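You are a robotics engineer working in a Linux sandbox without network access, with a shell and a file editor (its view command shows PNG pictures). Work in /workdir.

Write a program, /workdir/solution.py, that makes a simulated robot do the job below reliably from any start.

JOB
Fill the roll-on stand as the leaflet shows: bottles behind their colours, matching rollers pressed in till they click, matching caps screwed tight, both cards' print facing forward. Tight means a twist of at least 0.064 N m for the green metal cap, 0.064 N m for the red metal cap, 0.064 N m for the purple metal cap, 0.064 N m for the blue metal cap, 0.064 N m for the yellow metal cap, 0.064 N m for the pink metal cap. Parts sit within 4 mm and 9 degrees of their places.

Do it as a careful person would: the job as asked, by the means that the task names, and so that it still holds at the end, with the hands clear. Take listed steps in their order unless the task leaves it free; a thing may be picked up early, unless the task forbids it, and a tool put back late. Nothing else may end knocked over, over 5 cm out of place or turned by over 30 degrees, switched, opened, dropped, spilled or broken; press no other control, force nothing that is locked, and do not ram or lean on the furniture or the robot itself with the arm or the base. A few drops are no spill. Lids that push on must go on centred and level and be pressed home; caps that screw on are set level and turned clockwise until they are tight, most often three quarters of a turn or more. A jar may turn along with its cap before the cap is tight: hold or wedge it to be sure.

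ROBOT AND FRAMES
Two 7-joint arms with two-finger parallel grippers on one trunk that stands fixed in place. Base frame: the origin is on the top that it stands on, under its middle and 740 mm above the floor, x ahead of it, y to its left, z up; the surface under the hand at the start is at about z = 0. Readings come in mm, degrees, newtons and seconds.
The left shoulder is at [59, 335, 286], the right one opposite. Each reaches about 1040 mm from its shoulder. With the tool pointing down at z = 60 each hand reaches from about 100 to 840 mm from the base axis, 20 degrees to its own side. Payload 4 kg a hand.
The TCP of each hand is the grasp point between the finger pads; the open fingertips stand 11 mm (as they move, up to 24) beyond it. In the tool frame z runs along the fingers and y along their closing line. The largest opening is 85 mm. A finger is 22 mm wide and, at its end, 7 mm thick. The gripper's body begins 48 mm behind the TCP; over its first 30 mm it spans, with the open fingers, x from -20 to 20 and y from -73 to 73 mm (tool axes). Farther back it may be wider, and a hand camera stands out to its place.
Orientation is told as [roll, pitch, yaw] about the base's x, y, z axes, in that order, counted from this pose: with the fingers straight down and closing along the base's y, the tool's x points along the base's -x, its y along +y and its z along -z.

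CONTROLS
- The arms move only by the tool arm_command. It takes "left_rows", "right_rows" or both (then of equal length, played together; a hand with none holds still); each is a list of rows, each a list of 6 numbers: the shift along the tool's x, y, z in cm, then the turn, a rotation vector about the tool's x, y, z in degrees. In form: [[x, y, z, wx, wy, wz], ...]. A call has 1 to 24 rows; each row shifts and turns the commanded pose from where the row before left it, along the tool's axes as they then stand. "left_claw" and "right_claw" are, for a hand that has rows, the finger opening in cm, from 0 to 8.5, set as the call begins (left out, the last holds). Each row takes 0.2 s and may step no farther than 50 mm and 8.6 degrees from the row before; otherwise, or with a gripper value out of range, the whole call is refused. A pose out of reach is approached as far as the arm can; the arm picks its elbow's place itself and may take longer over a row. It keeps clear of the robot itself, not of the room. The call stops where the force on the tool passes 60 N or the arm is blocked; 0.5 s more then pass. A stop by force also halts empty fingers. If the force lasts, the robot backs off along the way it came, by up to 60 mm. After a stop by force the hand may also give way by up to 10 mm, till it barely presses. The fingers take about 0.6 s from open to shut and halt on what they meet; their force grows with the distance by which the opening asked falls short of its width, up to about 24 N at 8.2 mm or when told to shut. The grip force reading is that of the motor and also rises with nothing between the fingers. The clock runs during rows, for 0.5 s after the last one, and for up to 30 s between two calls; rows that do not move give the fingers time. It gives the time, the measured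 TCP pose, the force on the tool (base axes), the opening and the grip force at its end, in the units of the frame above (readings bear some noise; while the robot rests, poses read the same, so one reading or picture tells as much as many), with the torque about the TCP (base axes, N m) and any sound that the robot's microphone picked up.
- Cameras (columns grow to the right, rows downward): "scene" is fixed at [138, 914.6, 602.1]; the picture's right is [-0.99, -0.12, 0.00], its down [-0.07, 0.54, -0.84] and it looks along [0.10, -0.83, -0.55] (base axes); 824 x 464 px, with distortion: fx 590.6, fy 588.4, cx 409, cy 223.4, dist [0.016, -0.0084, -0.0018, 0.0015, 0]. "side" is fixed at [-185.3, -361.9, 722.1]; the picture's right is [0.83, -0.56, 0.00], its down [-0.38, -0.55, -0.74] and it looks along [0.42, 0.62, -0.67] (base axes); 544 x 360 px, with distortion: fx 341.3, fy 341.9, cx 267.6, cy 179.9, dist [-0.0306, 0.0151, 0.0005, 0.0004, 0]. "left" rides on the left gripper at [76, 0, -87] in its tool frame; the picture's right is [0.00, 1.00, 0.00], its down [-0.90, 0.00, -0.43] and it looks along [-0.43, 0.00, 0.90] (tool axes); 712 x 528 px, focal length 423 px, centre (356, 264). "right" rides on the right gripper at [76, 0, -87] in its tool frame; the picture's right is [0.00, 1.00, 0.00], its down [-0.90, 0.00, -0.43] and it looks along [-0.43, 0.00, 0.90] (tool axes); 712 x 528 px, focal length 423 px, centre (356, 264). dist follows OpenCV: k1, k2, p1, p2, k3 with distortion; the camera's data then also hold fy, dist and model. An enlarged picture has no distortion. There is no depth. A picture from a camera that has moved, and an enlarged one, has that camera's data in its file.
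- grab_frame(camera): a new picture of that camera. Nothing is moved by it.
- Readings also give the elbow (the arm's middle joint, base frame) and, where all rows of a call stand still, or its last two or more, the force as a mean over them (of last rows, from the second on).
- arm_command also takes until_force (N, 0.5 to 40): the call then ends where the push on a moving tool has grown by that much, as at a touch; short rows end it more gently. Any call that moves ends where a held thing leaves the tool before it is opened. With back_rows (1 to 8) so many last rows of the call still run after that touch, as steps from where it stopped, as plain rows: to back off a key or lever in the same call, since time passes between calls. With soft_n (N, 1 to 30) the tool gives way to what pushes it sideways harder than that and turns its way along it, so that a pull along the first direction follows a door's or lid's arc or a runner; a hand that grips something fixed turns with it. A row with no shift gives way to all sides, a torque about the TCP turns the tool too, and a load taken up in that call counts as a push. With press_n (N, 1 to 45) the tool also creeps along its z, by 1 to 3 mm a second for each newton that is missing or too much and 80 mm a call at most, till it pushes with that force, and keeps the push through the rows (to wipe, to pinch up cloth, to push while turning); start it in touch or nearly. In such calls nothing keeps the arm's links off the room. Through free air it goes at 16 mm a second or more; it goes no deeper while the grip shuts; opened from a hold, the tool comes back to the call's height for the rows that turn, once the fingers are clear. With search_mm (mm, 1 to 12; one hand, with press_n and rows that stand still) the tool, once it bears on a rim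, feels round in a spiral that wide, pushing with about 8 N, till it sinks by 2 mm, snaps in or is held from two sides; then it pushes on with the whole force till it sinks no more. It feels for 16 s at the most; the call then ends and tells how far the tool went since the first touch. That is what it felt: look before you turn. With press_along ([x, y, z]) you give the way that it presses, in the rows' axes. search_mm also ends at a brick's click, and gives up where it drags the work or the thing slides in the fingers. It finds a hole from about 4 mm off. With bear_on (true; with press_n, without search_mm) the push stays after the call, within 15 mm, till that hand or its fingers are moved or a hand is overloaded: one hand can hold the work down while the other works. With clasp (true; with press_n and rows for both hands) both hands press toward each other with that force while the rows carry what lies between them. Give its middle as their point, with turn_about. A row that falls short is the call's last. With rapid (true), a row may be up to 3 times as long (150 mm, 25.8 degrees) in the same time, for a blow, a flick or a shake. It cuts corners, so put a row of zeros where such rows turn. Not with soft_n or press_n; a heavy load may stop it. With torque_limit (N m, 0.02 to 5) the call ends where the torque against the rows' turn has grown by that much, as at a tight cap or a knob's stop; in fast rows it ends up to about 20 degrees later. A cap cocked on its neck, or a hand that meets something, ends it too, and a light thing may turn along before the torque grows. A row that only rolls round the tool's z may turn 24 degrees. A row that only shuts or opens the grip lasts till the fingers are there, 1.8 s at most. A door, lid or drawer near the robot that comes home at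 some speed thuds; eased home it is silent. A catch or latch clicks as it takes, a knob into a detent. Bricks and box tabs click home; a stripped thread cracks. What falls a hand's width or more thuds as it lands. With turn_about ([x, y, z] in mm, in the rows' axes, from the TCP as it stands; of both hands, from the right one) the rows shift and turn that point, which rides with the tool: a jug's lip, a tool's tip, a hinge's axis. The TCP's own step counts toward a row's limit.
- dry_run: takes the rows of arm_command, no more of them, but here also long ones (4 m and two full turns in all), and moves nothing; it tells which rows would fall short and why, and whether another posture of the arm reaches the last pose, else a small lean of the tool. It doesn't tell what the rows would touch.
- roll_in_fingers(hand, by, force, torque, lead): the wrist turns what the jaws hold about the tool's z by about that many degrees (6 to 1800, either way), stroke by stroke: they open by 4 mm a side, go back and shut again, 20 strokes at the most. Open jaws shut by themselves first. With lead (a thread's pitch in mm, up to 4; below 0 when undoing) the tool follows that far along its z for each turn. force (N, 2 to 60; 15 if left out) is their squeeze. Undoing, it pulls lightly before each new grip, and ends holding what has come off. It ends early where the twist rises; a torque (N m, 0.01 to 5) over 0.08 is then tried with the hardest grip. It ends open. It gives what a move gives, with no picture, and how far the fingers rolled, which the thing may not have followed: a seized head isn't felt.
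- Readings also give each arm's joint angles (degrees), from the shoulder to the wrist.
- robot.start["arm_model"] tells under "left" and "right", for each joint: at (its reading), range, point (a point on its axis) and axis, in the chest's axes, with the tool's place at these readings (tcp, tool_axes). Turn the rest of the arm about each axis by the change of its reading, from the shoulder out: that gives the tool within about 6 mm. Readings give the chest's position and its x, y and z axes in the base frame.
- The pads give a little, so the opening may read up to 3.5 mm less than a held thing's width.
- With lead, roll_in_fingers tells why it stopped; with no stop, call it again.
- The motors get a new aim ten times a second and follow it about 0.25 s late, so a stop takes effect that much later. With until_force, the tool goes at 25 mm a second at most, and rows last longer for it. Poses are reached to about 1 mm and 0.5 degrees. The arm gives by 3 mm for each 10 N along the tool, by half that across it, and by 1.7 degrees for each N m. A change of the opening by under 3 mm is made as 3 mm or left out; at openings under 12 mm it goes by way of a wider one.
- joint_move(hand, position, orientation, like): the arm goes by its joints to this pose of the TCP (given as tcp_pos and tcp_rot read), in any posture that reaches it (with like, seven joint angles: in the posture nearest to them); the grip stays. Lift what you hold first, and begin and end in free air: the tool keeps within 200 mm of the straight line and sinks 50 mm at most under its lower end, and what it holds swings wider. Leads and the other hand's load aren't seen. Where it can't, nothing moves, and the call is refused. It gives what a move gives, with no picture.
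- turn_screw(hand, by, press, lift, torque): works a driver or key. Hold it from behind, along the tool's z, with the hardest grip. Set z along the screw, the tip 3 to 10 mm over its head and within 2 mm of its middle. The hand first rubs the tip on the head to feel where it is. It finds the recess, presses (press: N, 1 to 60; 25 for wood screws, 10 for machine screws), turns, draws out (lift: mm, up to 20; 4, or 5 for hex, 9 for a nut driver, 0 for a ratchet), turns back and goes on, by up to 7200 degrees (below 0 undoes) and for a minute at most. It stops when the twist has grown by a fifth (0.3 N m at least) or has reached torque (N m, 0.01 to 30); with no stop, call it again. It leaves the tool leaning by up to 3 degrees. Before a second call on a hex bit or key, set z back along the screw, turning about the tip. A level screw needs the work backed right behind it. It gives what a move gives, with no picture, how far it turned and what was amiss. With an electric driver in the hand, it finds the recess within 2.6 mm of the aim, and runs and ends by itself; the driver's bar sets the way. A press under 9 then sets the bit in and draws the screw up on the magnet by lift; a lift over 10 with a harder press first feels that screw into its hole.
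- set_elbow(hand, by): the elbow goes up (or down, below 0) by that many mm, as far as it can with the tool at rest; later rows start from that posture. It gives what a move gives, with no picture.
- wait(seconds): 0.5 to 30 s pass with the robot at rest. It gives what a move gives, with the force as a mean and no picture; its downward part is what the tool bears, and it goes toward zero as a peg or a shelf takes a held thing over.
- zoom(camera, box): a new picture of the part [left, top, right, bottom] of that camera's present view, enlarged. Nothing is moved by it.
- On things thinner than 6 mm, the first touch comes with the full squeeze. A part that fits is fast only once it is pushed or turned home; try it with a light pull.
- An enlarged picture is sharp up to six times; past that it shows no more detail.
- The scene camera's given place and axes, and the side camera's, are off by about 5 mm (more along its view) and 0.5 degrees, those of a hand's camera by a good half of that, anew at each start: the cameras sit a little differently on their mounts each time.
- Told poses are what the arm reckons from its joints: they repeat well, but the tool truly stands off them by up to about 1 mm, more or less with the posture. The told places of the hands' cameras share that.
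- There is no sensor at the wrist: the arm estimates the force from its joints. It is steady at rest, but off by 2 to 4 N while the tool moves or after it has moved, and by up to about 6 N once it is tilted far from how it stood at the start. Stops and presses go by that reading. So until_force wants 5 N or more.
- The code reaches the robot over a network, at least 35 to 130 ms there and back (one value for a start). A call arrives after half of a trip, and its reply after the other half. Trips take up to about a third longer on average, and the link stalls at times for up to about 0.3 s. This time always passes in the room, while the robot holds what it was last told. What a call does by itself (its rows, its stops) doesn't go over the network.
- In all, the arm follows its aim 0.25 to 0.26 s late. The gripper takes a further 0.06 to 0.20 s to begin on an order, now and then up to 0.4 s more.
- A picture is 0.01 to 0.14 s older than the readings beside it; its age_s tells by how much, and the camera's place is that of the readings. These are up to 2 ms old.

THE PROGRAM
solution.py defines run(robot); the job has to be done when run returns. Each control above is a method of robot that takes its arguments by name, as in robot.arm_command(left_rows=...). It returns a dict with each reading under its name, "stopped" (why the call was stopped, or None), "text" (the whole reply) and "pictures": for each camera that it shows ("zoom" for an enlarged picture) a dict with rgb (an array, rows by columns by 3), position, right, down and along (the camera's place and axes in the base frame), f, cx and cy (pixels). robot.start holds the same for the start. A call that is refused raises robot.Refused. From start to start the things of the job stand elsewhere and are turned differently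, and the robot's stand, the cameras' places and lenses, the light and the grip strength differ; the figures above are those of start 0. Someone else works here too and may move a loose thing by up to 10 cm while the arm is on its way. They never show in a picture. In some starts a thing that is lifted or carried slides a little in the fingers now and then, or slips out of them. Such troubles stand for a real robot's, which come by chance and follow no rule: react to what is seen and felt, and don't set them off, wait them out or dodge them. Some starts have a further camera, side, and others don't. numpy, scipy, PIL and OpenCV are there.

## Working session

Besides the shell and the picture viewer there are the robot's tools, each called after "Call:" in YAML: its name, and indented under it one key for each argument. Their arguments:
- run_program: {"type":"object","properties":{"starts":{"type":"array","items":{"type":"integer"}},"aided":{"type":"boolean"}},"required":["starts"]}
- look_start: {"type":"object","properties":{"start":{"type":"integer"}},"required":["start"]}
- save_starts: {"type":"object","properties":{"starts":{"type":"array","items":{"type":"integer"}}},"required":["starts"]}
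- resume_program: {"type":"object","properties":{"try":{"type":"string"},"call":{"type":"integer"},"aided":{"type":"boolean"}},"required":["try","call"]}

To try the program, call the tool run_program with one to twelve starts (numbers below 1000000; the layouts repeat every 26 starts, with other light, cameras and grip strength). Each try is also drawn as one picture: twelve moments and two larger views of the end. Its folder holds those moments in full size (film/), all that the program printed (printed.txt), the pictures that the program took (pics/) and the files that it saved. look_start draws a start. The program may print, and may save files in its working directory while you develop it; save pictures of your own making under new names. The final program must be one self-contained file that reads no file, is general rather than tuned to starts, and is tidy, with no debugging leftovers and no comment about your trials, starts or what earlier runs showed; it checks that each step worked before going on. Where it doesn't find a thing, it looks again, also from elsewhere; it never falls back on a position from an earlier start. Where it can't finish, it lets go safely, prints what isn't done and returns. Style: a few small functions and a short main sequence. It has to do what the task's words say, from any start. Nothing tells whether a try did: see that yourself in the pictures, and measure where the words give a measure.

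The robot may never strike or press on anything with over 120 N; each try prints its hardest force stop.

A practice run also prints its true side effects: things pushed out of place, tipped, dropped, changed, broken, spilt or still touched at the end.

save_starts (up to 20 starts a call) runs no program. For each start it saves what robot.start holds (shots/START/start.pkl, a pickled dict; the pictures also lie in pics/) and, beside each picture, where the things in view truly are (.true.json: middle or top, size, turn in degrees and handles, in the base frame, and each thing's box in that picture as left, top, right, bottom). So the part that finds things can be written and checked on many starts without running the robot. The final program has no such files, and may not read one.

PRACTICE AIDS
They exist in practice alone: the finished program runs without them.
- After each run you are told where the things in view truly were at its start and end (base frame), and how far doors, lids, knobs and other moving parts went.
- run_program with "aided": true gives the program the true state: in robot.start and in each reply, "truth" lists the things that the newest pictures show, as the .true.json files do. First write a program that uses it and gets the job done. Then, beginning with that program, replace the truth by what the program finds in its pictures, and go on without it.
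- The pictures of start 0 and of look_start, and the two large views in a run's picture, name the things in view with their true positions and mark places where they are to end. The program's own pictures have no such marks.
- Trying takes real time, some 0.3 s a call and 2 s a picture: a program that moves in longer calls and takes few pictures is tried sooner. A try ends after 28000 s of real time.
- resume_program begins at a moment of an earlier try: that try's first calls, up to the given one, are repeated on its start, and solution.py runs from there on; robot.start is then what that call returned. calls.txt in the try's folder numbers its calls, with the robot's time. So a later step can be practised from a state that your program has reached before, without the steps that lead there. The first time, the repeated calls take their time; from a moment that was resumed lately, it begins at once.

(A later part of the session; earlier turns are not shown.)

```bash
cd /workdir; cat src/f_scene.py src/g_job.py
```

```text
# ---------------------------------------------------------------- finding the things

# Spots of the workplace in the leaflet's frame, each with the side from which it is looked at.
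OVERVIEW = [(270, -130, -90), (20, -130, -90), (-230, -110, -90), (-230, -300, 60), (20, -330, 90), (270, -320, 120)]
CLOSER = [(x, y, side + x / 3) for side in (0, 180) for x, y in grid(range(-300, 401, 175), (-90, -340))]


class Scene(Cell):
    """Finds the things of the job and keeps track of them."""

    def __init__(self, robot):
        self.stand = Thing(STAND, *COLOURS, name="stand")
        self.leaflet = Thing(LEAFLET, *COLOURS, name="leaflet")
        self.holder = Thing(HOLDER, "yellow", "wood", name="card holder")
        self.bottles, self.rollers, self.caps = (
            [Thing(kind, colour, seat=shift(*POCKETS[colour], height)) for colour in COLOURS]
            for kind, height in ((BOTTLE, 41.5), (ROLLER, 80), (CAP, 83)))
        self.cards = [Thing(HEADER, name="header card", base=self.holder, local=shift(0, 17, 80), seat=shift(0, 55.5, 83)),
                      Thing(PRICE, "yellow", name="price card", base=self.holder, local=shift(0, -17, 32), seat=shift(0, -60, 35))]
        self.parts = self.bottles + self.rollers + self.caps
        self.loose = [self.holder, Thing(RACK, "wood")] + self.parts
        super().__init__(robot, [self.stand, self.leaflet] + self.loose + self.cards)
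        self.first_views = [View(Camera(name, p), p) for name, p in robot.start["pictures"].items()]

    def may_lie_at(self, spot):
        """Whether a spot is in the workplace, and neither under the leaflet nor on the stand."""
        bench, stand = (apply(inv(thing.pose), (*spot, 0))[:2] for thing in (self.leaflet, self.stand))
        inside = (WORKPLACE[0] < bench).all() and (bench < WORKPLACE[1]).all()
        return inside and (bench[1] < 0 or abs(bench[0]) > 210) and (abs(stand) > (80, 68)).any()

    def views_of(self, spots, distance):
        for x, y, side in spots:
            arm = self.face((x, y, 0), distance, slant=40, side=side)
            if arm:
                yield arm.panorama()

    def on_bench(self, spots):
        pose = self.leaflet.pose
        return [(*apply(pose, (x, y, 0))[:2], side + bearing(pose[:3, 0])) for x, y, side in spots]

    def mind_neighbours(self):
        """Keeps out of the neighbours' room, except close round the things found in the workplace."""
        beside = balls(apply(self.leaflet.pose, BESIDE[:, :3]), BESIDE[:, 3])
        ours = np.vstack([NO_BALLS] + [thing.solid() for thing in self.loose if thing.pose is not None]) * (1, 1, 0, 1)
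        self.fixed = np.vstack([ROBOT] + [ball for ball in beside if gap(ours, ball[None] * (1, 1, 0, 1)) > 25])

    def find_furniture(self):
        """Finds the stand and the leaflet, looking round from high up if need be."""
        self.floor, views = 315, self.first_views
        for arm in self.arms:
            arm.straighten()
        more = self.views_of(grid((300, 450), (0, -400, 300), (180,)), 600)
        while views:
            for thing in (self.stand, self.leaflet):
                if thing.pose is None:
                    thing.put(find_pattern(thing, views))
            if self.stand.pose is not None and self.leaflet.pose is not None:
                return True
            views = list(islice(more, 1))
        return False

    def calibrate(self, arm):
        """Finds how the camera sits on the hand, by rolling the hand round above the stand's labels."""
        middle = self.stand.pose[:3, 3] + STAND_TOP * UP
        for tilt in (0, 20, -20, 35):
            axis = place(*middle, bearing(arm.shoulder - middle), tilt)
            poses = [axis @ place(0, 0, height, spin) @ DOWN for height, spin in
                     ((180, -110), (180, 0), (180, 110), (85, 110), (85, 0), (85, -110))]
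            if all(arm.elbow_for(pose) is not None for pose in poses):
                break
        views = [arm.picture(self.stand.points(), 12) for pose in poses if self.travel(arm, pose)]
        stand = find_pattern(self.stand, views[-1:])
        if len(views) < 4 or stand is None:
            return False

        def shape(x, view):
            sag = x[9:].reshape(-1, 3)[views.index(view)]
            remount = view.pose @ inv(shift(*x[3:6]) @ turn(*x[6:9])) @ inv(view.pose)
            return apply(remount @ shift(*sag) @ stand @ place(x[0], x[1], 0, x[2]), LABELS)

        spread = [9, 9, 9, 3, 3, 3, 0.5, 0.5, 0.5] + [0.15] * 3 * len(views)
        x, shares = fit(shape, COLOURS, np.zeros(len(spread)), spread, views, (14, 6, 3, 1.5))
        note('calibrate', arm.side, x[:9].round(2).tolist(), x[9:].round(1).tolist(), shares.round(2).tolist())
        self.stand.put(stand @ place(x[0], x[1], 0, x[2]))
        if shares.min() > 0.4:
            arm.camera.offset = arm.camera.offset @ shift(*x[3:6]) @ turn(*x[6:9])
        return shares.min() > 0.4

    def locate(self, thing, views, more):
        """Finds a thing in the views; looks closer at what might be it, and takes more views."""
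        checked = []
        while True:
            found = sorted(sightings(thing, views, self.may_lie_at), key=lambda f: -f[0])
            note('locate', thing.name, [(round(float(s), 2), p[:2, 3].round().tolist()) for s, p in found[:3]])
            if found and found[0][0] > (0.6 if len(thing.colours) > 1 else 0.75):
                thing.put(found[0][1])
                return True
            doubtful = [pose for score, pose in found if score > 0.25 and len(checked) < 6
                        and sum(norm(pose[:2, 3] - spot) < 25 for spot in checked) < 2]
            if doubtful:
                pose = doubtful[0]
                checked.append(pose[:2, 3])
                side = bearing(-pose[:3, 1]) + 60 * (len(checked) % 2) - 30
                arm = self.face(apply(pose, thing.kind.pieces), 280, slant=36, side=side, through=[self.holder] + self.cards)
                views += [arm.picture(apply(pose, thing.kind.pieces), 40)] if arm else []
            elif fresh := list(islice(more, 1)):
                views += fresh
            else:
                return False

    def survey(self):
        if not self.find_furniture():
            return False
        self.floor = 175
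        self.mind_neighbours()
        views = list(self.views_of(self.on_bench(OVERVIEW), 450))
        for thing in (self.stand, self.leaflet):
            pose = find_pattern(thing, views)
            if pose is not None:
                thing.put(refit(thing, pose, views)[0])
        more = self.views_of(self.on_bench(CLOSER), 360)
        self.locate(self.holder, views, more)
        self.floor = 75
        self.ready = [arm for arm in self.arms if self.calibrate(arm) or self.calibrate(arm)]
        for thing in self.loose[1:] if self.ready else ():
            self.locate(thing, views, more)
        self.floor = 0
        self.mind_neighbours()
        return bool(self.ready)

    def look_for(self, thing, spot):
        """Finds a thing anew: first round the spot where it was last, then all over the workplace."""
        thing.put(None)
        self.floor, side = 75, bearing(-self.leaflet.pose[:3, 1])
        more = chain(self.views_of([(*spot[:2], side + a) for a in (40, -60, 160)], 330),
                     self.views_of(self.on_bench(OVERVIEW + CLOSER), 400))
        if thing is self.stand:
            poses = (find_pattern(thing, [view]) for view in more)
            thing.put(next((pose for pose in poses if pose is not None), None))
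        else:
            self.locate(thing, list(islice(more, 2)), more)
        self.floor = 0
        return thing.pose is not None

    def check(self, arm, thing):
        """Takes a thing's exact place from where the camera is; False if it isn't about there."""
        view = arm.picture(thing.points(), 14)
        lying = abs(thing.pose[2, 2]) < 0.5 and thing.kind is not BOTTLE
        pose, (share,) = right_way_round(thing, thing.pose, view) if lying else refit(thing, thing.pose, [view])
        note('check', thing.name, pose[:3, 3], (pose - thing.pose)[:3, 3], rotation_vector(pose @ inv(thing.pose)), round(share, 2))
        if share > 0.5:
            thing.put(above(pose, thing.pose[2, 3] - pose[2, 3]))
        return share > 0.5

    def inspect(self, thing):
        """Has a close look at a thing, and looks for it if it has gone."""
        for _ in range(3):
            if thing.pose is not None:
                side = bearing(-thing.pose[:3, 1]) if thing is self.holder else None
                slant = 32 if thing.kind in (BOTTLE, HOLDER) else 12
                arm = self.face(thing.points(), 240, slant=slant, side=side, through=[thing] + self.cards * (thing is self.holder))
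                if arm is None or self.check(arm, thing):
                    return True
            if not self.look_for(thing, thing.last_seen):
                return False
        return False

    def check_stand(self, arm):
        """Takes the stand's exact place from its labels and bottles; False if it isn't about there."""
        pose = above(self.stand.pose, -self.stand.pose[2, 3])
        bottles = [bottle for bottle in self.bottles if bottle.base is self.stand]
        view = arm.picture(self.stand.points(), 16)

        def shape(x, view):
            stand = nudged(pose, x[:3], turn(z=x[3]))
            return pieces(*apply(stand, LABELS), *(view.outline(BOTTLE, stand @ b.local)[0] for b in bottles))

        colours = COLOURS + tuple(bottle.colours[0] for bottle in bottles)
        x, (share,) = fit(shape, colours, np.zeros(4), (1.5, 1.5, 0.12, 1.5), [view], (5, 2, 1))
        note('stand', x, round(share, 2))
        if share > 0.2:
            self.stand.put(nudged(pose, x[:3] * (1, 1, 0), turn(z=x[3])))
        return share > 0.2


# ---------------------------------------------------------------- picking and placing

HOVER = 45.0
HOPS = [(0, 0), (1, 0), (-1, 0), (0, 1), (0, -1), (2, 0), (-2, 0), (1, 1), (-1, -1), (1, -1), (-1, 1), (3, 0), (-3, 0)]


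class Handler(Scene):
    """Takes things up and sets them down."""

    def cost_at(self, arm, hand, opening, solids):
        """How awkward it is to come straight down to a pose and work there; infinite if it can't be."""
        if arm.elbow_for(hand) is None:
            return np.inf
        _, radius, _, *lean, spin = arm.posture(hand)
        spin = max(abs(spin), abs(arm.twist(hand)))
        room = self.clearance(arm, hand, opening, solids) if spin < 163 else 0
        room = room > 1.5 and min(room, *(self.clearance(arm, above(hand, h), opening, solids) for h in (20, HOVER)))
        return 60 / room + max(spin - 120, 0) / 2 + max(radius - 620, 0) / 5 + norm(lean) / 6 if room > 1.5 else np.inf

    def stack(self, thing):
        """The thing and the parts of its colour in the stand."""
        return [thing] + [part for part in self.parts if part.base is self.stand and part.colours == thing.colours]

    def stances(self, arm, thing, grip, poses, spare):
        """The ways to hold the thing by a grip at one of the poses: cost, hand pose and that pose."""
        on_top = len(poses) == 1 and poses[0][2, 3] > 70 and thing in self.parts
        solids = self.solids(*self.stack(thing)) if on_top else self.solids(thing)
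        grips = np.array([turn(z=360 * i / thing.kind.turns) @ grip for i in range(thing.kind.turns)])
        found = [(self.cost_at(arm, hand, thing.kind.opening(grip) + spare, solids), hand, pose)
                 for pose in poses for hand in pose @ grips if abs(hand[2, 1]) < 0.2 and hand[2, 2] < -0.5]
        return [stance for stance in found if stance[0] < np.inf]

    def plans(self, thing, goals):
        """Ways to take the thing and bring it to one of the goals, the best first."""
        plans = []
        for arm, grip in product(self.ready, thing.kind.grips):
            picks = self.stances(arm, thing, grip, [thing.pose], 14)
            puts = self.stances(arm, thing, grip, goals, 9) if picks else []
            now, ways = arm.posture(), []
            for (a, pick, first), (b, put, second) in product(*([(c, h, arm.posture(h)) for c, h, _ in s] for s in (picks, puts))):
                ways.append((a + b + (arm.effort(now, first) + arm.effort(first, second)) / 3, arm, pick, put))
            plans += sorted(ways, key=cost_of)[:40:13]
        return sorted(plans, key=cost_of)

    def resting_places(self, thing, tried):
        """Free places on the table from which the thing is easily brought to its seat, some for each arm."""
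        spots, solids = apply(self.leaflet.pose, grid(range(-300, 401, 40), range(-480, -40, 40), (10,))), self.solids(thing)
        spots = [s for s in spots if gap(balls([s], 0), solids) > 42 and all(norm((s - t)[:2]) > 50 for t in tried)]
        spots.sort(key=lambda spot: norm(spot - thing.last_seen) + norm(spot - self.stand.last_seen))
        places = []
        for arm, (height, pitch) in product(self.ready, thing.kind.rests):
            poses = [place(x, y, height, yaw, pitch) for x, y, _ in spots[:60:2 if pitch else 6] for yaw in range(0, 360, 45 if pitch else 360)]
            options = []
            for grip in thing.kind.grips:
                puts = self.stances(arm, thing, grip, [self.seat(thing)], 9)
                picks = self.stances(arm, thing, grip, poses, 14) if puts else []
                options += [(cost + min(map(cost_of, puts)), pose) for cost, _, pose in picks]
            places += list({id(pose): pose for _, pose in sorted(options, key=cost_of)}.values())[:14 if pitch else 4]
        return places

    def seat(self, thing):
        return self.stand.pose @ thing.seat

    def approach(self, thing, goals):
        """Brings a hand over the thing, such that it can go on to one of the goals."""
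        for cost, arm, pick, put in self.plans(thing, goals)[:12]:
            grip, hover = inv(thing.pose) @ pick, above(pick, HOVER)
            width = thing.kind.opening(grip)
            onward = self.route(arm, above(put, HOVER), width, self.solids(thing), thing.solid(inv(grip)), hover)
            if onward and self.travel(arm, hover, width + 14, [pick, hover] + onward + [put]):
                note('plan', thing.name, arm.side, round(cost), width, arm.posture(pick), arm.posture(put))
                return arm, grip
            note('no way', thing.name, arm.side, round(cost), bool(onward), arm.posture(pick), arm.posture(put))
        return None, None

    def take(self, arm, thing, grip):
        """Grips the thing from where the hand hovers and lifts it; gives its pose in the hand, or None."""
        planned, arm.width = thing.pose, thing.kind.opening(grip)
        if not self.check(arm, thing.base or thing) or norm(rotation_vector(inv(planned) @ thing.pose)) > 25:
            return None
        pick = thing.pose @ grip
        if self.cost_at(arm, pick, arm.width + 11, self.solids(thing)) == np.inf:
            return None
        if arm.move([above(pick, HOVER), above(pick, 12)], until_force=10) and arm.move([pick], until_force=10):
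            arm.settle(pick)
            error = inv(arm.pose) @ pick
            arm.grip(0)
            note('took', thing.name, error[:3, 3], rotation_vector(error), arm.opening)
            if arm.holds():
                held = shift(error[0, 3], 0, error[2, 3]) @ turn(y=rotation_vector(error)[1]) @ inv(grip)
                thing.put(None)
                arm.load = thing.solid(held)
                arm.move([above(pick, HOVER)])
                return held
            arm.grip(arm.width + 14)
        arm.move([above(pick, HOVER)])
        return None

    def in_hand(self, arm, thing, held):
        """The thing's pose in the hand, taken anew from a picture if it has slid in the fingers."""
        if not thing.colours:
            return held
        view = arm.picture(apply(arm.pose @ held, thing.kind.pieces), 14)

        def slid(x):
            return nudged(held, (x[0], 0, x[1]), turn(y=x[2]))

        x, (share,) = fit(lambda x, view: view.outline(thing.kind, arm.pose @ slid(x)), thing.colours,
                          np.zeros(3), (2, 2, 4), [view])
        note('in hand', thing.name, x, round(share, 2), round(view.share(view.outline(thing.kind, arm.pose @ held), thing.colours), 2), true_in_hand(arm, thing, held))
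        return slid(x) if share > 0.4 and norm(x / (1.2, 1.8, 3)) > 1 else held

    def bring(self, arm, thing, held, goals):
        """Carries the thing over one of the goals; gives that and the turn that it has there."""
        now = arm.posture()
        options = [(cost + arm.effort(now, arm.posture(hand)) / 3, hand, goal)
                   for cost, hand, goal in self.stances(arm, thing, inv(held), goals, 9)]
        for _, hand, goal in sorted(options, key=cost_of)[:8]:
            if not arm.holds():
                break
            if self.travel(arm, above(hand, max(thing.kind.depth + 14, 25)), then=[hand]):
                return goal, inv(goal) @ hand @ held
        return None, None

    def lower(self, arm, hand, depth):
        """Feels its way down the last stretch to a pose; gives how far above it the hand is held up."""
        arm.move([above(hand, depth + 4)], until_force=10)
        arm.settle(above(hand, depth + 4))
        free = arm.pose[2, 3] - arm.aim[2, 3]
        for height in np.r_[depth - 0.5:depth - 5:-2, depth - 7.5:0:-3.5, -0.5:-9:-2]:
            if height < arm.aim[2, 3] - hand[2, 3] - 0.9:
                if not arm.play([above(hand, height)]) or arm.pose[2, 3] - arm.aim[2, 3] - free > 1.7:
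                    break
        note('lowered to', round(arm.pose[2, 3] - hand[2, 3], 1), 'aim', round(arm.aim[2, 3] - hand[2, 3], 1))
        return arm.pose[2, 3] - hand[2, 3]

    def let_go(self, arm):
        arm.load = NO_BALLS
        arm.play([above(arm.aim, arm.pose[2, 3] - arm.aim[2, 3])], arm.width + 9, rest=2)
        arm.move([above(arm.aim, HOVER)])

    def insert(self, arm, thing, held):
        """Carries the thing to its seat and sets it in, feeling round for the opening if need be."""
        for _ in range(2):
            goal, turned = self.bring(arm, thing, held, [self.seat(thing)])
            if goal is None:
                return False
            held = self.in_hand(arm, thing, held)
            if self.check_stand(arm):
                break
            if not self.look_for(self.stand, self.stand.last_seen):
                return False
        else:
            goal, turned = self.bring(arm, thing, held, [self.seat(thing)])
            if goal is None:
                return False
        hand = self.seat(thing) @ turned @ inv(held)
        across = np.cross(hand[:3, 1], UP)
        for x, y in HOPS:
            height = self.lower(arm, shift(*0.8 * (x * across + y * hand[:3, 1])) @ hand, thing.kind.depth)
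            if not arm.holds():
                return False
            if height < (3 if thing.kind in (ROLLER, CAP) else 10):
                thing.put(self.seat(thing), self.stand)
                self.let_go(arm)
                if thing.colours:
                    view = arm.picture(thing.points(), 14)
                    pose, shares = refit(thing, thing.pose, [view], (1, 1, 1, 5))
                    note('seated', thing.name, (pose - thing.pose)[:3, 3], shares * 10)
                return True
            arm.move([above(arm.aim, hand[2, 3] + thing.kind.depth + 4 - arm.aim[2, 3])])
        return False

    def set_down(self, arm, thing, held, goals):
        """Puts what the hand holds at one of the goals, or takes note that it has been lost."""
        goal, turned = self.bring(arm, thing, held, goals) if arm.holds() else (None, None)
        if goal is not None:
            self.lower(arm, goal @ turned @ inv(held), 3)
        else:
            note('LOST', thing.name, arm.opening, arm.pose[:3, 3])
        thing.last_seen = arm.pose[:3, 3]
        thing.put(goal)
        self.let_go(arm)

    def deliver(self, thing):
        """Brings a thing to its seat, by way of a better place on the table if need be."""
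        tried = []
        for _ in range(8):
            if not self.inspect(thing.base or thing):
                return False
            goals = [self.seat(thing)]
            arm, grip = self.approach(thing, goals)
            direct = arm is not None
            if not direct:
                tried.append(thing.pose[:3, 3])
                goals = self.resting_places(thing, tried[1:])
                arm, grip = self.approach(thing, goals)
            if arm is None:
                return False
            held = self.take(arm, thing, grip)
            if held is not None:
                if direct and self.insert(arm, thing, held):
                    return True
                self.set_down(arm, thing, held, self.resting_places(thing, []) if direct else goals)
        return False
```

```bash
cd /workdir; cat src/h_steps.py dev/s3.py dev/hooks.py dev/mock.py dev/why.py dev/ml.sh
```

```text
# ---------------------------------------------------------------- pressing and screwing

# Spots on the stand's rim where a fingertip has room.
RIM = [*grid((-73, 73), (-54, 2, 60)), *grid((-24, 24), (-53, 62))]


class Job(Handler):
    """The steps of the job."""

    def over(self, part, height, yaw, tilt=0):
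        return shift(*self.seat(part)[:2, 3], height) @ place(0, 0, 0, yaw, tilt) @ DOWN

    def swings(self, part, height, opening, tilts, span):
        """Ways to work over a seated part: an arm, its tilt and a clear run of falling yaws."""
        solids, found = self.solids(*self.stack(part)), []
        for arm, tilt in product(self.ready, tilts):
            yaws = bearing(arm.shoulder - self.seat(part)[:3, 3]) + np.arange(135, -136, -15)
            costs = [self.cost_at(arm, self.over(part, height, yaw, tilt), opening, solids) for yaw in yaws]
            ways = []
            for count in {span, span // 2 + 1}:
                for i in range(len(yaws) - count + 1):
                    way = arm.effort(arm.posture(), arm.posture(self.over(part, height, yaws[i + count // 2], tilt)))
                    ways.append((max(costs[i:i + count]) + way / 3 - 3 * count, arm, tilt, yaws[i:i + count]))
            found += sorted(ways, key=cost_of)[:15:5]
        return [way[1:] for way in sorted(found, key=cost_of) if way[0] < np.inf]

    def press(self, roller):
        """Presses a roller home with the shut fingertips."""
        for arm, tilt, (yaw,) in self.swings(roller, 88, 0, (0, 15, -15), 1)[:10]:
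            if self.travel(arm, self.over(roller, 115, yaw, tilt), 0, [self.over(roller, 80, yaw, tilt)]):
                if not self.check_stand(arm):
                    self.look_for(self.stand, self.stand.last_seen)
                    continue
                hand = self.over(roller, 96, yaw, tilt)
                arm.move([hand])
                arm.play([hand], rest=9, press_n=21, press_along=(-UP @ hand[:3, :3]).round(3).tolist())
                clicked, height = "snap" in arm.text, arm.pose[2, 3]
                note('pressed', roller.name, clicked, round(height, 1))
                arm.play([above(hand, 30)])
                arm.aim = arm.pose
                if clicked or abs(height - 88) < 1:
                    roller.put(above(roller.pose, -2), self.stand)
                    return True
        return False

    def hold_stand(self, arm, cap, busy):
        """Bears down on the stand's rim with the shut fingertips, clear of the busy room."""
        solids, now, options = np.vstack([self.solids(self.stand), busy]), arm.posture(), []
        for spot, yaw, tilt in product(RIM, range(0, 360, 30), (35, 52, -35, -52)):
            hand = self.stand.pose @ place(*spot, STAND_TOP, yaw, tilt) @ shift(-11 * np.sign(tilt)) @ DOWN
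            lever = norm(spot - cap.seat[:2, 3])
            if lever > 55:
                options.append((self.cost_at(arm, hand, 0, solids) + arm.effort(now, arm.posture(hand)) / 3 - lever / 20, hand))
        note('holds', arm.side, sum(c < np.inf for c, _ in options))
        for cost, hand in sorted(options, key=cost_of)[:24:3]:
            if cost < np.inf and self.travel(arm, above(hand, 30), 0, [hand], busy):
                arm.move([above(hand, 5)])
                arm.play([above(hand, 5)], rest=9, press_n=16, bear_on=True, press_along=(-UP @ hand[:3, :3]).round(3).tolist())
                note('hold', arm.side, round(cost), arm.posture(hand), (inv(self.stand.pose) @ hand)[:3, 3], (arm.pose - hand)[:3, 3], arm.push)
                return True
        return False

    def tighten(self, arm, cap, yaws):
        """Turns a cap stroke by stroke until the twist holds out twice running, then a little more."""
        span, turned, stops = yaws[0] - yaws[-1], 0, 0
        while turned < 1400:
            height = 82 - PITCH * min(turned, 720) / 360
            now = yaws[0] + wrap(bearing(-arm.aim[:3, 0]) - yaws[0] + 90) - 90
            arm.move([self.over(cap, height, yaw) for yaw in np.linspace(now, yaws[0], 2 + int(abs(yaws[0] - now) / 20))])
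            arm.settle(self.over(cap, height, yaws[0]))
            if stops == 2:
                arm.roll(40, 1.0)
                note('forced', true_turn(arm, cap))
                return True
            stops = stops + 1 if arm.roll(span, 0.1) else 0
            turned += span
            note('rolled', turned, stops, true_turn(arm, cap))
        return False

    def screw(self, cap):
        """Screws a cap tight with one hand while the other holds the stand."""
        for arm, _, yaws in self.swings(cap, 80, 30, (0,), 9):
            stroke, helper = [self.over(cap, 80, yaw) for yaw in yaws], self.other(arm)
            if not self.travel(arm, above(stroke[len(stroke) // 2], 35), 28, stroke[::-1] + stroke):
                note('no swing', arm.side, yaws[0])
                continue
            arm.raise_elbow(25)
            if not self.check_stand(arm):
                self.look_for(self.stand, self.stand.last_seen)
            elif self.hold_stand(helper, cap, np.vstack([arm.body(hand) for hand in stroke[::2]] + [arm.body()])):
                note('screw', cap.name, arm.side, len(yaws))
                tight = arm.can_follow(stroke[::-1] + stroke) and self.check_stand(arm) and self.tighten(arm, cap, yaws)
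                arm.move([above(arm.aim, HOVER)])
                helper.play([above(helper.aim, 40)])
                helper.aim = helper.pose
                if tight:
                    cap.put(above(cap.pose, -2 * PITCH), self.stand)
                    return True
        return False


def run(robot):
    job=Job(robot)
    try:
        if not job.survey(): return
        save(job,'found.pkl')
        whole(job)
    except Exception:
        import traceback; print(traceback.format_exc()[-900:])

def whole(job):
    bad=[]
    def do(step,t):
        note('=====',step.__name__,t.name); save(job)
        if t.colours and any(t.colours[0] in b for b in bad) and t.kind is not PRICE: return
        if not step(t): bad.append(step.__name__+' '+t.name)
    for t in job.bottles+job.rollers:
        if t.base is not job.stand: do(job.deliver,t)
    for t in job.rollers:
        if t.pose is None or t.pose[2,3]>79: do(job.press,t)
    for t in job.caps:
        if t.base is not job.stand: do(job.deliver,t)
    for t in job.caps:
        if t.pose is None or t.pose[2,3]>81: do(job.screw,t)
    for t in job.cards:
        if t.base is not job.stand: do(job.deliver,t)
    print('bad',bad)
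    a=job.face(job.stand.points(),330,slant=45,side=bearing(-job.stand.pose[:3,1]),through=job.things)
    if a: a.picture(job.stand.points(),70)




import time as _t, pickle as _pk
np.set_printoptions(precision=1, suppress=True, linewidth=200)
class _Spy:
    def __init__(s, robot): s.r=robot; s.start=robot.start; s.t=0; s.n=0; s.log=open('log.txt','w'); s.truth={}
    def __getattr__(s, name):
        def call(**k):
            t=_t.time(); r=getattr(s.r,name)(**k); s.t=r.get('time',s.t)
            s.n+=1; side=k.get('hand') or ('left' if 'left_rows' in k else 'right')
            extra=[l[:260] for l in r['text'].split('\n') if not l.startswith(('left_','right_','chest','time','left joints','right joints','hardest','stops so','right hand out of reach, app','left hand out of reach, app'))]
            if name in('zoom','grab_frame'): line=f"{k}"
            elif name=='dry_run': line=side[0]+' '+r['text'][:200]
            else: line=f"{side[0]} n{len(k.get(side+'_rows',[]))} p{np.array(r[side+'_tcp_pos'])} r{np.array(r[side+'_tcp_rot']).round()} F{r[side+'_contact_force'][2]} w{r[side+'_opening']} J{np.array(r[side+'_joint angles']).round()} { {a:b for a,b in k.items() if 'rows' not in a} or ''} {extra or ''}"
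            s.log.write(f"[{s.t:.1f}] {name[:5]} {line}\n"); s.log.flush()
            for x in r.get('truth') or []: s.truth[x['name']]=x
            return r
        return call
_run=run
def run(robot):
    global SPY
    SPY=_Spy(robot); t=_t.time(); c=_t.process_time()
    try: _run(SPY)
    finally: print('real',round(_t.time()-t),'cpu',round(_t.process_time()-c))
def note(*a):
    SPY.log.write('   # '+' '.join(map(str,a))+'\n'); SPY.log.flush()

def save(job,f=None):
    st=dict(poses={t.name:t.pose for t in job.things},off={a.side:a.camera.offset for a in job.arms},slip={a.side:a.slip for a in job.arms},
        things={t.name:(t.base and t.base.name,t.local,t.last_seen) for t in job.things},gains={a.side:a.camera.gains for a in job.arms},
        aim={a.side:(a.aim,a.claw) for a in job.arms},ready=[a.side for a in job.ready])
    _pk.dump(st,open(f or f'state{SPY.n}.pkl','wb')); note('call',SPY.n)
def _true(thing):
    n=thing.name.replace('bottle','roll-on bottle').replace('roller','roller insert').replace('cap','metal cap')
    return SPY.truth.get(n)
def true_in_hand(arm,thing,held):
    t=_true(thing)
    return t and ('true',apply(inv(arm.pose),t['centre'])-held[:3,3],t['tilt'])
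def true_turn(arm,cap):
    if not SPY.truth or cap.colours[0] not in('green','red'): return ''
    arm.picture(apply(arm.pose,[(0,0,0)]),60); c=_true(cap); b=SPY.truth[cap.colours[0]+' roll-on bottle']
    return c and (c['centre'][2],wrap(c['yaw']-b['yaw']),b['yaw'],SPY.truth['roll-on stand']['yaw'])
"""offline planner test: kinematics only"""
from lib import *
import lib,pickle,time,re
LOG=[]
def note(*a): LOG.append(' '.join(map(str,a)))
lib.note=note; lib.true_in_hand=lambda *a:''; lib.true_turn=lambda *a:''; lib.save=lambda *a:None
exec(open('/workdir/dev/s3.py').read(),lib.__dict__)
class Mock:
    def __init__(s,n):
        s.start=pickle.load(open(f'/workdir/shots/{n}/start.pkl','rb')); s.t=0; s.worst=999; s.rolls=0; s.raises=0
    def bind(s,job):
        s.job=job; s.A={a.side:a for a in job.arms}; s.q={k:np.array(a.joints,float) for k,a in s.A.items()}; s.P={k:a.pose@TO_TCP for k,a in s.A.items()}; s.w={k:85 for k in s.A}
    def fk(s,k,q):
        m=s.A[k].model; T=shift(z=286)
        for p,ax,an in zip(m['point'],m['axis'],q-m['at']): T=T@shift(*p)@turn(*ax/norm(ax)*an)@shift(*-p)
        T0=shift(*m['tcp']); T0[:3,:3]=m['tool_axes'].T; return T@T0
    def ik(s,k,q,G,null=None):
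        for _ in range(3):
            C=s.fk(k,q); pts,ax=s.A[k].skeleton(q); J=np.c_[np.cross(ax,pts[7]-pts[:7])*np.pi/180,ax].T
            q=q+np.linalg.pinv(J)@np.r_[(G-C)[:3,3],rotation_vector(G@inv(C))]
        return q
    def sim(s,k,rows,real):
        q,P=s.q[k],s.P[k]; ok=True; R=s.A[k].model['range']
        for r in rows:
            r=np.array(r); n=int(max(norm(r[:3])/5,norm(r[3:])/9))+1; P0=P
            for i in range(1,n+1):
                P=P0@shift(*r[:3]*10*i/n)@turn(*r[3:]*i/n); q=s.ik(k,q,P)
                if (q<R[:,0]).any() or (q>R[:,1]).any(): ok=False; s.why=q.round()
                if real:
                    L=links(s.A[k].shoulder,s.A[k].skeleton(q)[0][3],P@inv(TO_TCP),0)
                    o=s.job.other(s.A[k]); g=min(gap(L[:14],s.job.leaflet.solid()) if s.job.leaflet.pose is not None else 999,gap(L,o.body())+20)
                    if g<10: note('CLOSE',k,round(g),round(gap(L,o.body())),q.round())
                    s.worst=min(s.worst,g)
        if real:
            s.q[k],s.P[k]=q,P; s.t+=.2*len(rows)+.6
            if not ok: note('LIMIT',k,s.why)
        return ok
    def reply(s,text=''):
        r=dict(text=text,stopped=None,time=s.t)
        for k in s.A:
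            M=s.P[k]@inv(DOWN); r[k+'_tcp_pos']=M[:3,3]
            r[k+'_tcp_rot']=np.degrees([np.arctan2(M[2,1],M[2,2]),-np.arcsin(M[2,0]),np.arctan2(M[1,0],M[0,0])])
            r[k+'_contact_force']=[0,0,0]; r[k+'_opening']=s.w[k]; r[k+'_joint angles']=s.q[k]; r[k+'_elbow']=s.A[k].skeleton(s.q[k])[0][3]
        return r
    def arm_command(s,**a):
        k='left' if 'left_rows' in a else 'right'; s.sim(k,a[k+'_rows'],1)
        if k+'_claw' in a: s.w[k]=a[k+'_claw']*10 or s.A[k].width
        return s.reply('snap')
    def dry_run(s,**a):
        k='left' if 'left_rows' in a else 'right'; ok=s.sim(k,a[k+'_rows'],0)
        if not ok: note('dry',s.why)
        return dict(text='' if ok else 'fall short')
    def set_elbow(s,hand,by):
        q=s.q[hand]; s.t+=1.8; s.raises+=1
        for _ in range(80):
            pts,ax=s.A[hand].skeleton(q); n=np.linalg.svd(np.c_[np.cross(ax,pts[7]-pts[:7])*np.pi/180,ax].T)[2][-1]*3
            c=max((q+n,q-n),key=lambda c:s.A[hand].skeleton(c)[0][3,2]); R=s.A[hand].model['range']
            if s.A[hand].skeleton(c)[0][3,2]<=pts[3,2]+.02 or (c<R[:,0]).any() or (c>R[:,1]).any(): break
            q=s.ik(hand,c,s.P[hand])
        s.q[hand]=q; return s.reply()
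    def joint_move(s,hand,position,orientation,like):
        G=place(*position,orientation[2])@DOWN; q=np.array(like)
        for _ in range(3): q=s.ik(hand,q,G)
        s.q[hand],s.P[hand]=q,G; return s.reply()
    def roll_in_fingers(s,hand,by,**k):
        s.sim(hand,[[0,0,0,0,0,by]],1); s.t+=5; return s.reply('rose to the torque')
def setup(n,seed=0):
    R=Mock(n); job=Job(R); R.bind(job); rng=np.random.default_rng(seed+n)
    fs=sorted(f for f in glob.glob(f'/workdir/runs/*_start*/found.pkl') if int(re.search(r'start(\d+)',f)[1])%26==n and f>'/workdir/runs/027')
    if fs:
        F=pickle.load(open(fs[-1],'rb'))['poses']
        for t in [job.stand,job.leaflet]+job.loose: t.put(F[t.name])
    else:
        T=truth(n); job.leaflet.put(find_pattern(job.leaflet,job.first_views)); job.stand.put(find_pattern(job.stand,job.first_views))
        h=T['header card']; job.holder.put(place(*h['centre'][:2],0,h['yaw'])@shift(0,-17,0))
        for t in job.parts:
            x=T.get(t.name.replace('bottle','roll-on bottle').replace('roller','roller insert').replace('cap','metal cap'))
            if x: t.put(place(*x['centre'][:2],t.kind.rests[-1][0],x['yaw']-90,90) if x['tilt']>45 else place(*x['centre'][:2],t.kind.rests[0][0],x['yaw']))
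        for t in job.parts:
            while t.pose is None:
                p=apply(job.leaflet.pose,(rng.uniform(-250,350),rng.uniform(-380,-40),10))
                if gap(balls([p],0),job.solids())>28: h,pitch=t.kind.rests[rng.integers(len(t.kind.rests))]; t.put(place(*p[:2],h,rng.uniform(0,360),pitch))
    job.mind_neighbours(); job.check=lambda *a:True; job.check_stand=lambda *a:True; job.in_hand=lambda a,t,h:h
    job.lower=lambda arm,hand,d:(arm.move([hand]),0)[1]
    for a in job.arms: a.picture=lambda *a:None; a.straighten()
    job.look_for=lambda *a:False
    lib.refit=lambda t,p,*a:(p,np.ones(1))
    return R,job
if __name__=='__main__':
    import io,contextlib
    for n in map(int,sys.argv[1:]):
        LOG.clear(); t=time.time(); lib.refit=refit; R,job=setup(n); b=io.StringIO()
        with contextlib.redirect_stdout(b): lib.whole(job)
        c=lambda w:sum(l.startswith(w) for l in LOG)
        print(n,b.getvalue().strip(),'t',round(R.t),'worst',round(R.worst),'plans',c('plan'),'noway',c('no way'),'dry',c('dry'),'limit',c('LIMIT'),'raises',R.raises,'cpu',round(time.time()-t),flush=True)
        open(f'/tmp/mock{n}.log','w').write('\n'.join(LOG))
from mock import *
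from collections import Counter
def why(job,arm,hand,op,left,extra=None):
    if arm.elbow_for(hand) is None: return (-999,'reach')
    if max(abs(arm.posture(hand)[5]),abs(arm.twist(hand)))>163: return (-999,'spin')
    best=[]
    for t in job.things+[None]+['x']*(extra is not None):
        if t in left or (isinstance(t,Thing) and t.pose is None): continue
        best.append((round(min(job.clearance(arm,above(hand,h),op,job.fixed if t is None else extra if t=='x' else t.solid()) for h in(0,20,45))),'robot' if t is None else 'busy' if t=='x' else t.name))
    b=min(best); return b if b[0]>-999 else (-999,'floor/reach')
def tell(job,t,pose=None):
    print(t.name,t.pose[:3,3].round(),'bench',apply(inv(job.leaflet.pose),t.pose[:3,3]).round(),'axis',t.pose[:3,2])
    for arm in job.arms:
        r=[]
        for gi,g in enumerate(t.kind.grips):
            for i in range(t.kind.turns):
                h=(t.pose if pose is None else pose)@turn(z=360*i/t.kind.turns)@g
                if abs(h[2,1])<.2 and h[2,2]<-.5: r.append((*why(job,arm,h,t.kind.opening(g)+14,[t]),gi))
        print('  ',arm.side,sorted(r)[::-1][:4],dict(Counter(x[1] for x in r if x[0]==-999)))
if __name__=='__main__':
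    for a in sys.argv[1:]:
        n,name=a.split(':'); lib.refit=refit; R,job=setup(int(n)); t=[t for t in job.things if t.name==name.replace('_',' ')][0]
        for x in job.parts+job.cards:
            if x is t: break
            x.put(job.seat(x),job.stand)
        print(n,end=' '); tell(job,t); print('   stand',job.stand.pose[:2,3],round(bearing(job.stand.pose[:3,0])))
for n in "$@"; do grep -B3 LOST /tmp/mock$n.log | grep -v -e took -e '====' | cut -c1-130; grep -B1 'no way' /tmp/mock$n.log | grep -v -e '^--' -e ==== -e took | awk '/^dry/{d=$0;next} {k=$3$4; if(c[k]++<1) print $0,d; d=""}' | tr -s ' '| cut -c1-170; grep -e CLOSE -e LIMIT /tmp/mock$n.log | head -3; done
```

View /workdir/start0/pics/000_scene.png

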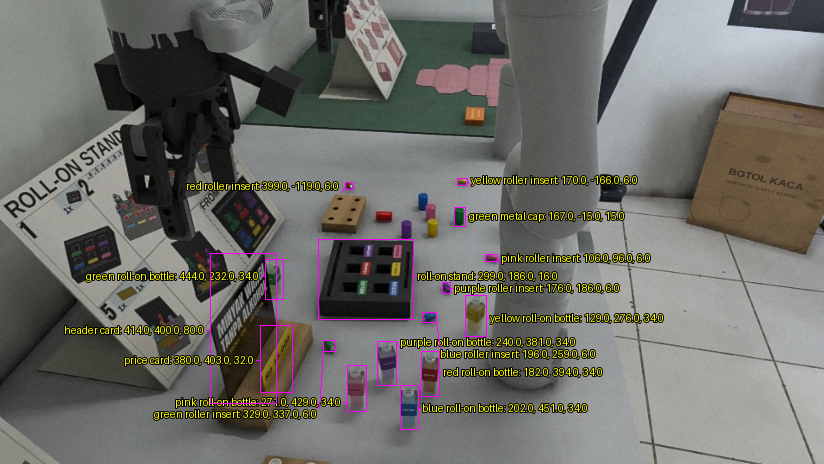

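```bash
cd /workdir; ls runs | tail -8; ls runs/027_start0 | head -40; grep -n "def screw" -A48 runs/027_start0/solution.py 2>/dev/null | head -90 || true
```

```text
026_start2
026_start3
026_start4
026_start5
026_start7
026_start9
027_start0
027_start6
calls.txt
film
film.png
found.pkl
log.txt
pics
printed.txt
solution.py
1087:    def screw(self, cap):
1088-        """Turns a cap clockwise, stroke by stroke, until the pressing fingers slip on it."""
1089-        for arm, tilt, yaws in self.swings(cap, 80, 28)[:6]:
1090-            stroke = [self.over(cap, 80, yaw, tilt) for yaw in yaws]
1091-            if self.travel(arm, above(stroke[0], 35), 28, stroke):
1092-                break
1093-        else:
1094-            return False
1095-        note('screw', cap.name, arm.side, tilt, len(yaws))
1096-        turned, slips, depth = 0, 0, None
1097-        while turned < 1500:
1098-            if not self.check_stand(arm):
1099-                return False
1100-            hand = self.over(cap, 84 - min(turned, 720) * PITCH, yaws[0], tilt)
1101-            arm.move([hand])
1102-            arm.settle(hand)
1103-            arm.grip(0)
1104-            if not holds(arm, cap):
1105-                self.let_go(arm, cap)
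1106-                return False
1107-            depth = depth or self.bear_down(arm)
1108-            arm.play([above(hand, -depth)], rest=1)
1109-            note('depth', round(depth, 1))
1110-            yaw = yaws[0]
1111-            while yaw > yaws[-1] + 5 and slips < 2:
1112-                step, height = min(max(660 - turned, 21), yaw - yaws[-1]), arm.pose[2, 3]
1113-                start = above(arm.aim, height - depth - arm.aim[2, 3])
1114-                arm.play([nudged(start, -a * PITCH * UP, turn(z=-a)) for a in np.linspace(0, step, int(step / 20) + 2)[1:]])
1115-                turned, yaw = turned + step, yaw - step
1116-                sunk = height - step * PITCH - arm.pose[2, 3]
1117-                slips = slips + 1 if sunk > min(0.9, depth / 3) else 0
1118-                note('turned', turned, 'sunk', round(sunk, 1))
1119-                if turned > 700:
1120-                    self.check_stand(arm)
1121-            arm.play([above(arm.aim, arm.pose[2, 3] - arm.aim[2, 3])])
1122-            arm.grip(28)
1123-            if slips >= 2:
1124-                arm.move([above(arm.aim, HOVER)])
1125-                cap.put(above(cap.pose, -4), self.stand)
1126-                return True
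1127-            arm.move([self.over(cap, 88, a, tilt) for a in np.linspace(yaw, yaws[0], int((yaws[0] - yaw) / 20) + 2)])
1128-        return False
1129-
1130-    def measure_bottles(self):
1131-        """Takes from two sides how each bottle stands in its pocket; gives those that aren't there."""
1132-        views, bottles = [], [bottle for bottle in self.bottles if bottle.base is self.stand]
1133-        for side in (55, 125):
1134-            arm = self.face(self.stand.points(), 260, slant=25, side=bearing(self.stand.pose[:3, 0]) + side, through=self.things)
1135-            if arm and self.check_stand(arm):
```

```bash
cd /workdir; for r in 0 6; do echo; grep -n -e '=====' -e '# call' runs/027_start$r/log.txt | paste - - | awk '{print $4,$5,$6,$NF}' | tr '\n' ';'; done; echo; grep -n "def screw" -B22 -A40 solution.py | head -100
```

```text
deliver green bottle bottle;deliver purple bottle bottle;deliver yellow bottle bottle;deliver green roller roller;deliver purple roller roller;deliver yellow roller roller;press green roller roller;press purple roller roller;press yellow roller roller;deliver green cap cap;deliver red cap cap;deliver purple cap cap;deliver blue cap cap;deliver yellow cap cap;deliver pink cap cap;deliver header card card;
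deliver green bottle bottle;deliver purple bottle bottle;deliver yellow bottle bottle;deliver green roller roller;deliver purple roller roller;deliver yellow roller roller;press green roller roller;press purple roller roller;press yellow roller roller;deliver green cap cap;deliver red cap cap;deliver purple cap cap;deliver blue cap cap;deliver yellow cap cap;deliver pink cap cap;deliver header card card;
1144-                arm.play([above(hand, 5)], rest=9, press_n=16, bear_on=True, press_along=(-UP @ hand[:3, :3]).round(3).tolist())
1145-                note('hold', arm.side, round(cost), arm.posture(hand), (inv(self.stand.pose) @ hand)[:3, 3], (arm.pose - hand)[:3, 3], arm.push)
1146-                return True
1147-        return False
1148-
1149-    def tighten(self, arm, cap, yaws):
1150-        """Turns a cap stroke by stroke until the twist holds out twice running, then a little more."""
1151-        span, turned, stops = yaws[0] - yaws[-1], 0, 0
1152-        while turned < 1400:
1153-            height = 82 - PITCH * min(turned, 720) / 360
1154-            now = yaws[0] + wrap(bearing(-arm.aim[:3, 0]) - yaws[0] + 90) - 90
1155-            arm.move([self.over(cap, height, yaw) for yaw in np.linspace(now, yaws[0], 2 + int(abs(yaws[0] - now) / 20))])
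1156-            arm.settle(self.over(cap, height, yaws[0]))
1157-            if stops == 2:
1158-                arm.roll(40, 1.0)
1159-                note('forced', true_turn(arm, cap))
1160-                return True
1161-            stops = stops + 1 if arm.roll(span, 0.1) else 0
1162-            turned += span
1163-            note('rolled', turned, stops, true_turn(arm, cap))
1164-        return False
1165-
1166:    def screw(self, cap):
1167-        """Screws a cap tight with one hand while the other holds the stand."""
1168-        for arm, _, yaws in self.swings(cap, 80, 30, (0,), 9)[:24:3]:
1169-            stroke, helper = [self.over(cap, 80, yaw) for yaw in yaws], self.other(arm)
1170-            if not self.travel(arm, above(stroke[len(stroke) // 2], 35), 28, stroke[::-1] + stroke):
1171-                continue
1172-            arm.raise_elbow(25)
1173-            if not self.check_stand(arm):
1174-                self.look_for(self.stand, self.stand.last_seen)
1175-            elif self.hold_stand(helper, cap, np.vstack([arm.body(hand) for hand in stroke[::2]] + [arm.body()])):
1176-                note('screw', cap.name, arm.side, len(yaws))
1177-                tight = arm.can_follow(stroke[::-1] + stroke) and self.check_stand(arm) and self.tighten(arm, cap, yaws)
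1178-                arm.move([above(arm.aim, HOVER)])
1179-                helper.play([above(helper.aim, 40)])
1180-                helper.aim = helper.pose
1181-                if tight:
1182-                    cap.put(above(cap.pose, -4), self.stand)
1183-                    return True
1184-        return False
1185-
1186-
1187-def run(robot):
1188-    job=Job(robot)
1189-    try:
1190-        if not job.survey(): return
1191-        save(job,'found.pkl')
1192-        whole(job)
1193-    except Exception:
1194-        import traceback; print(traceback.format_exc()[-900:])
1195-
1196-def whole(job):
1197-    bad=[]
1198-    def do(step,t):
1199-        note('=====',step.__name__,t.name); save(job)
1200-        if t.colours and any(t.colours[0] in b for b in bad) and t.kind is not PRICE: return
1201-        if not step(t): bad.append(step.__name__+' '+t.name)
1202-    for t in job.bottles+job.rollers:
1203-        if t.base is not job.stand: do(job.deliver,t)
1204-    for t in job.rollers:
1205-        if t.pose is None or t.pose[2,3]>79: do(job.press,t)
1206-    for t in job.caps:
```

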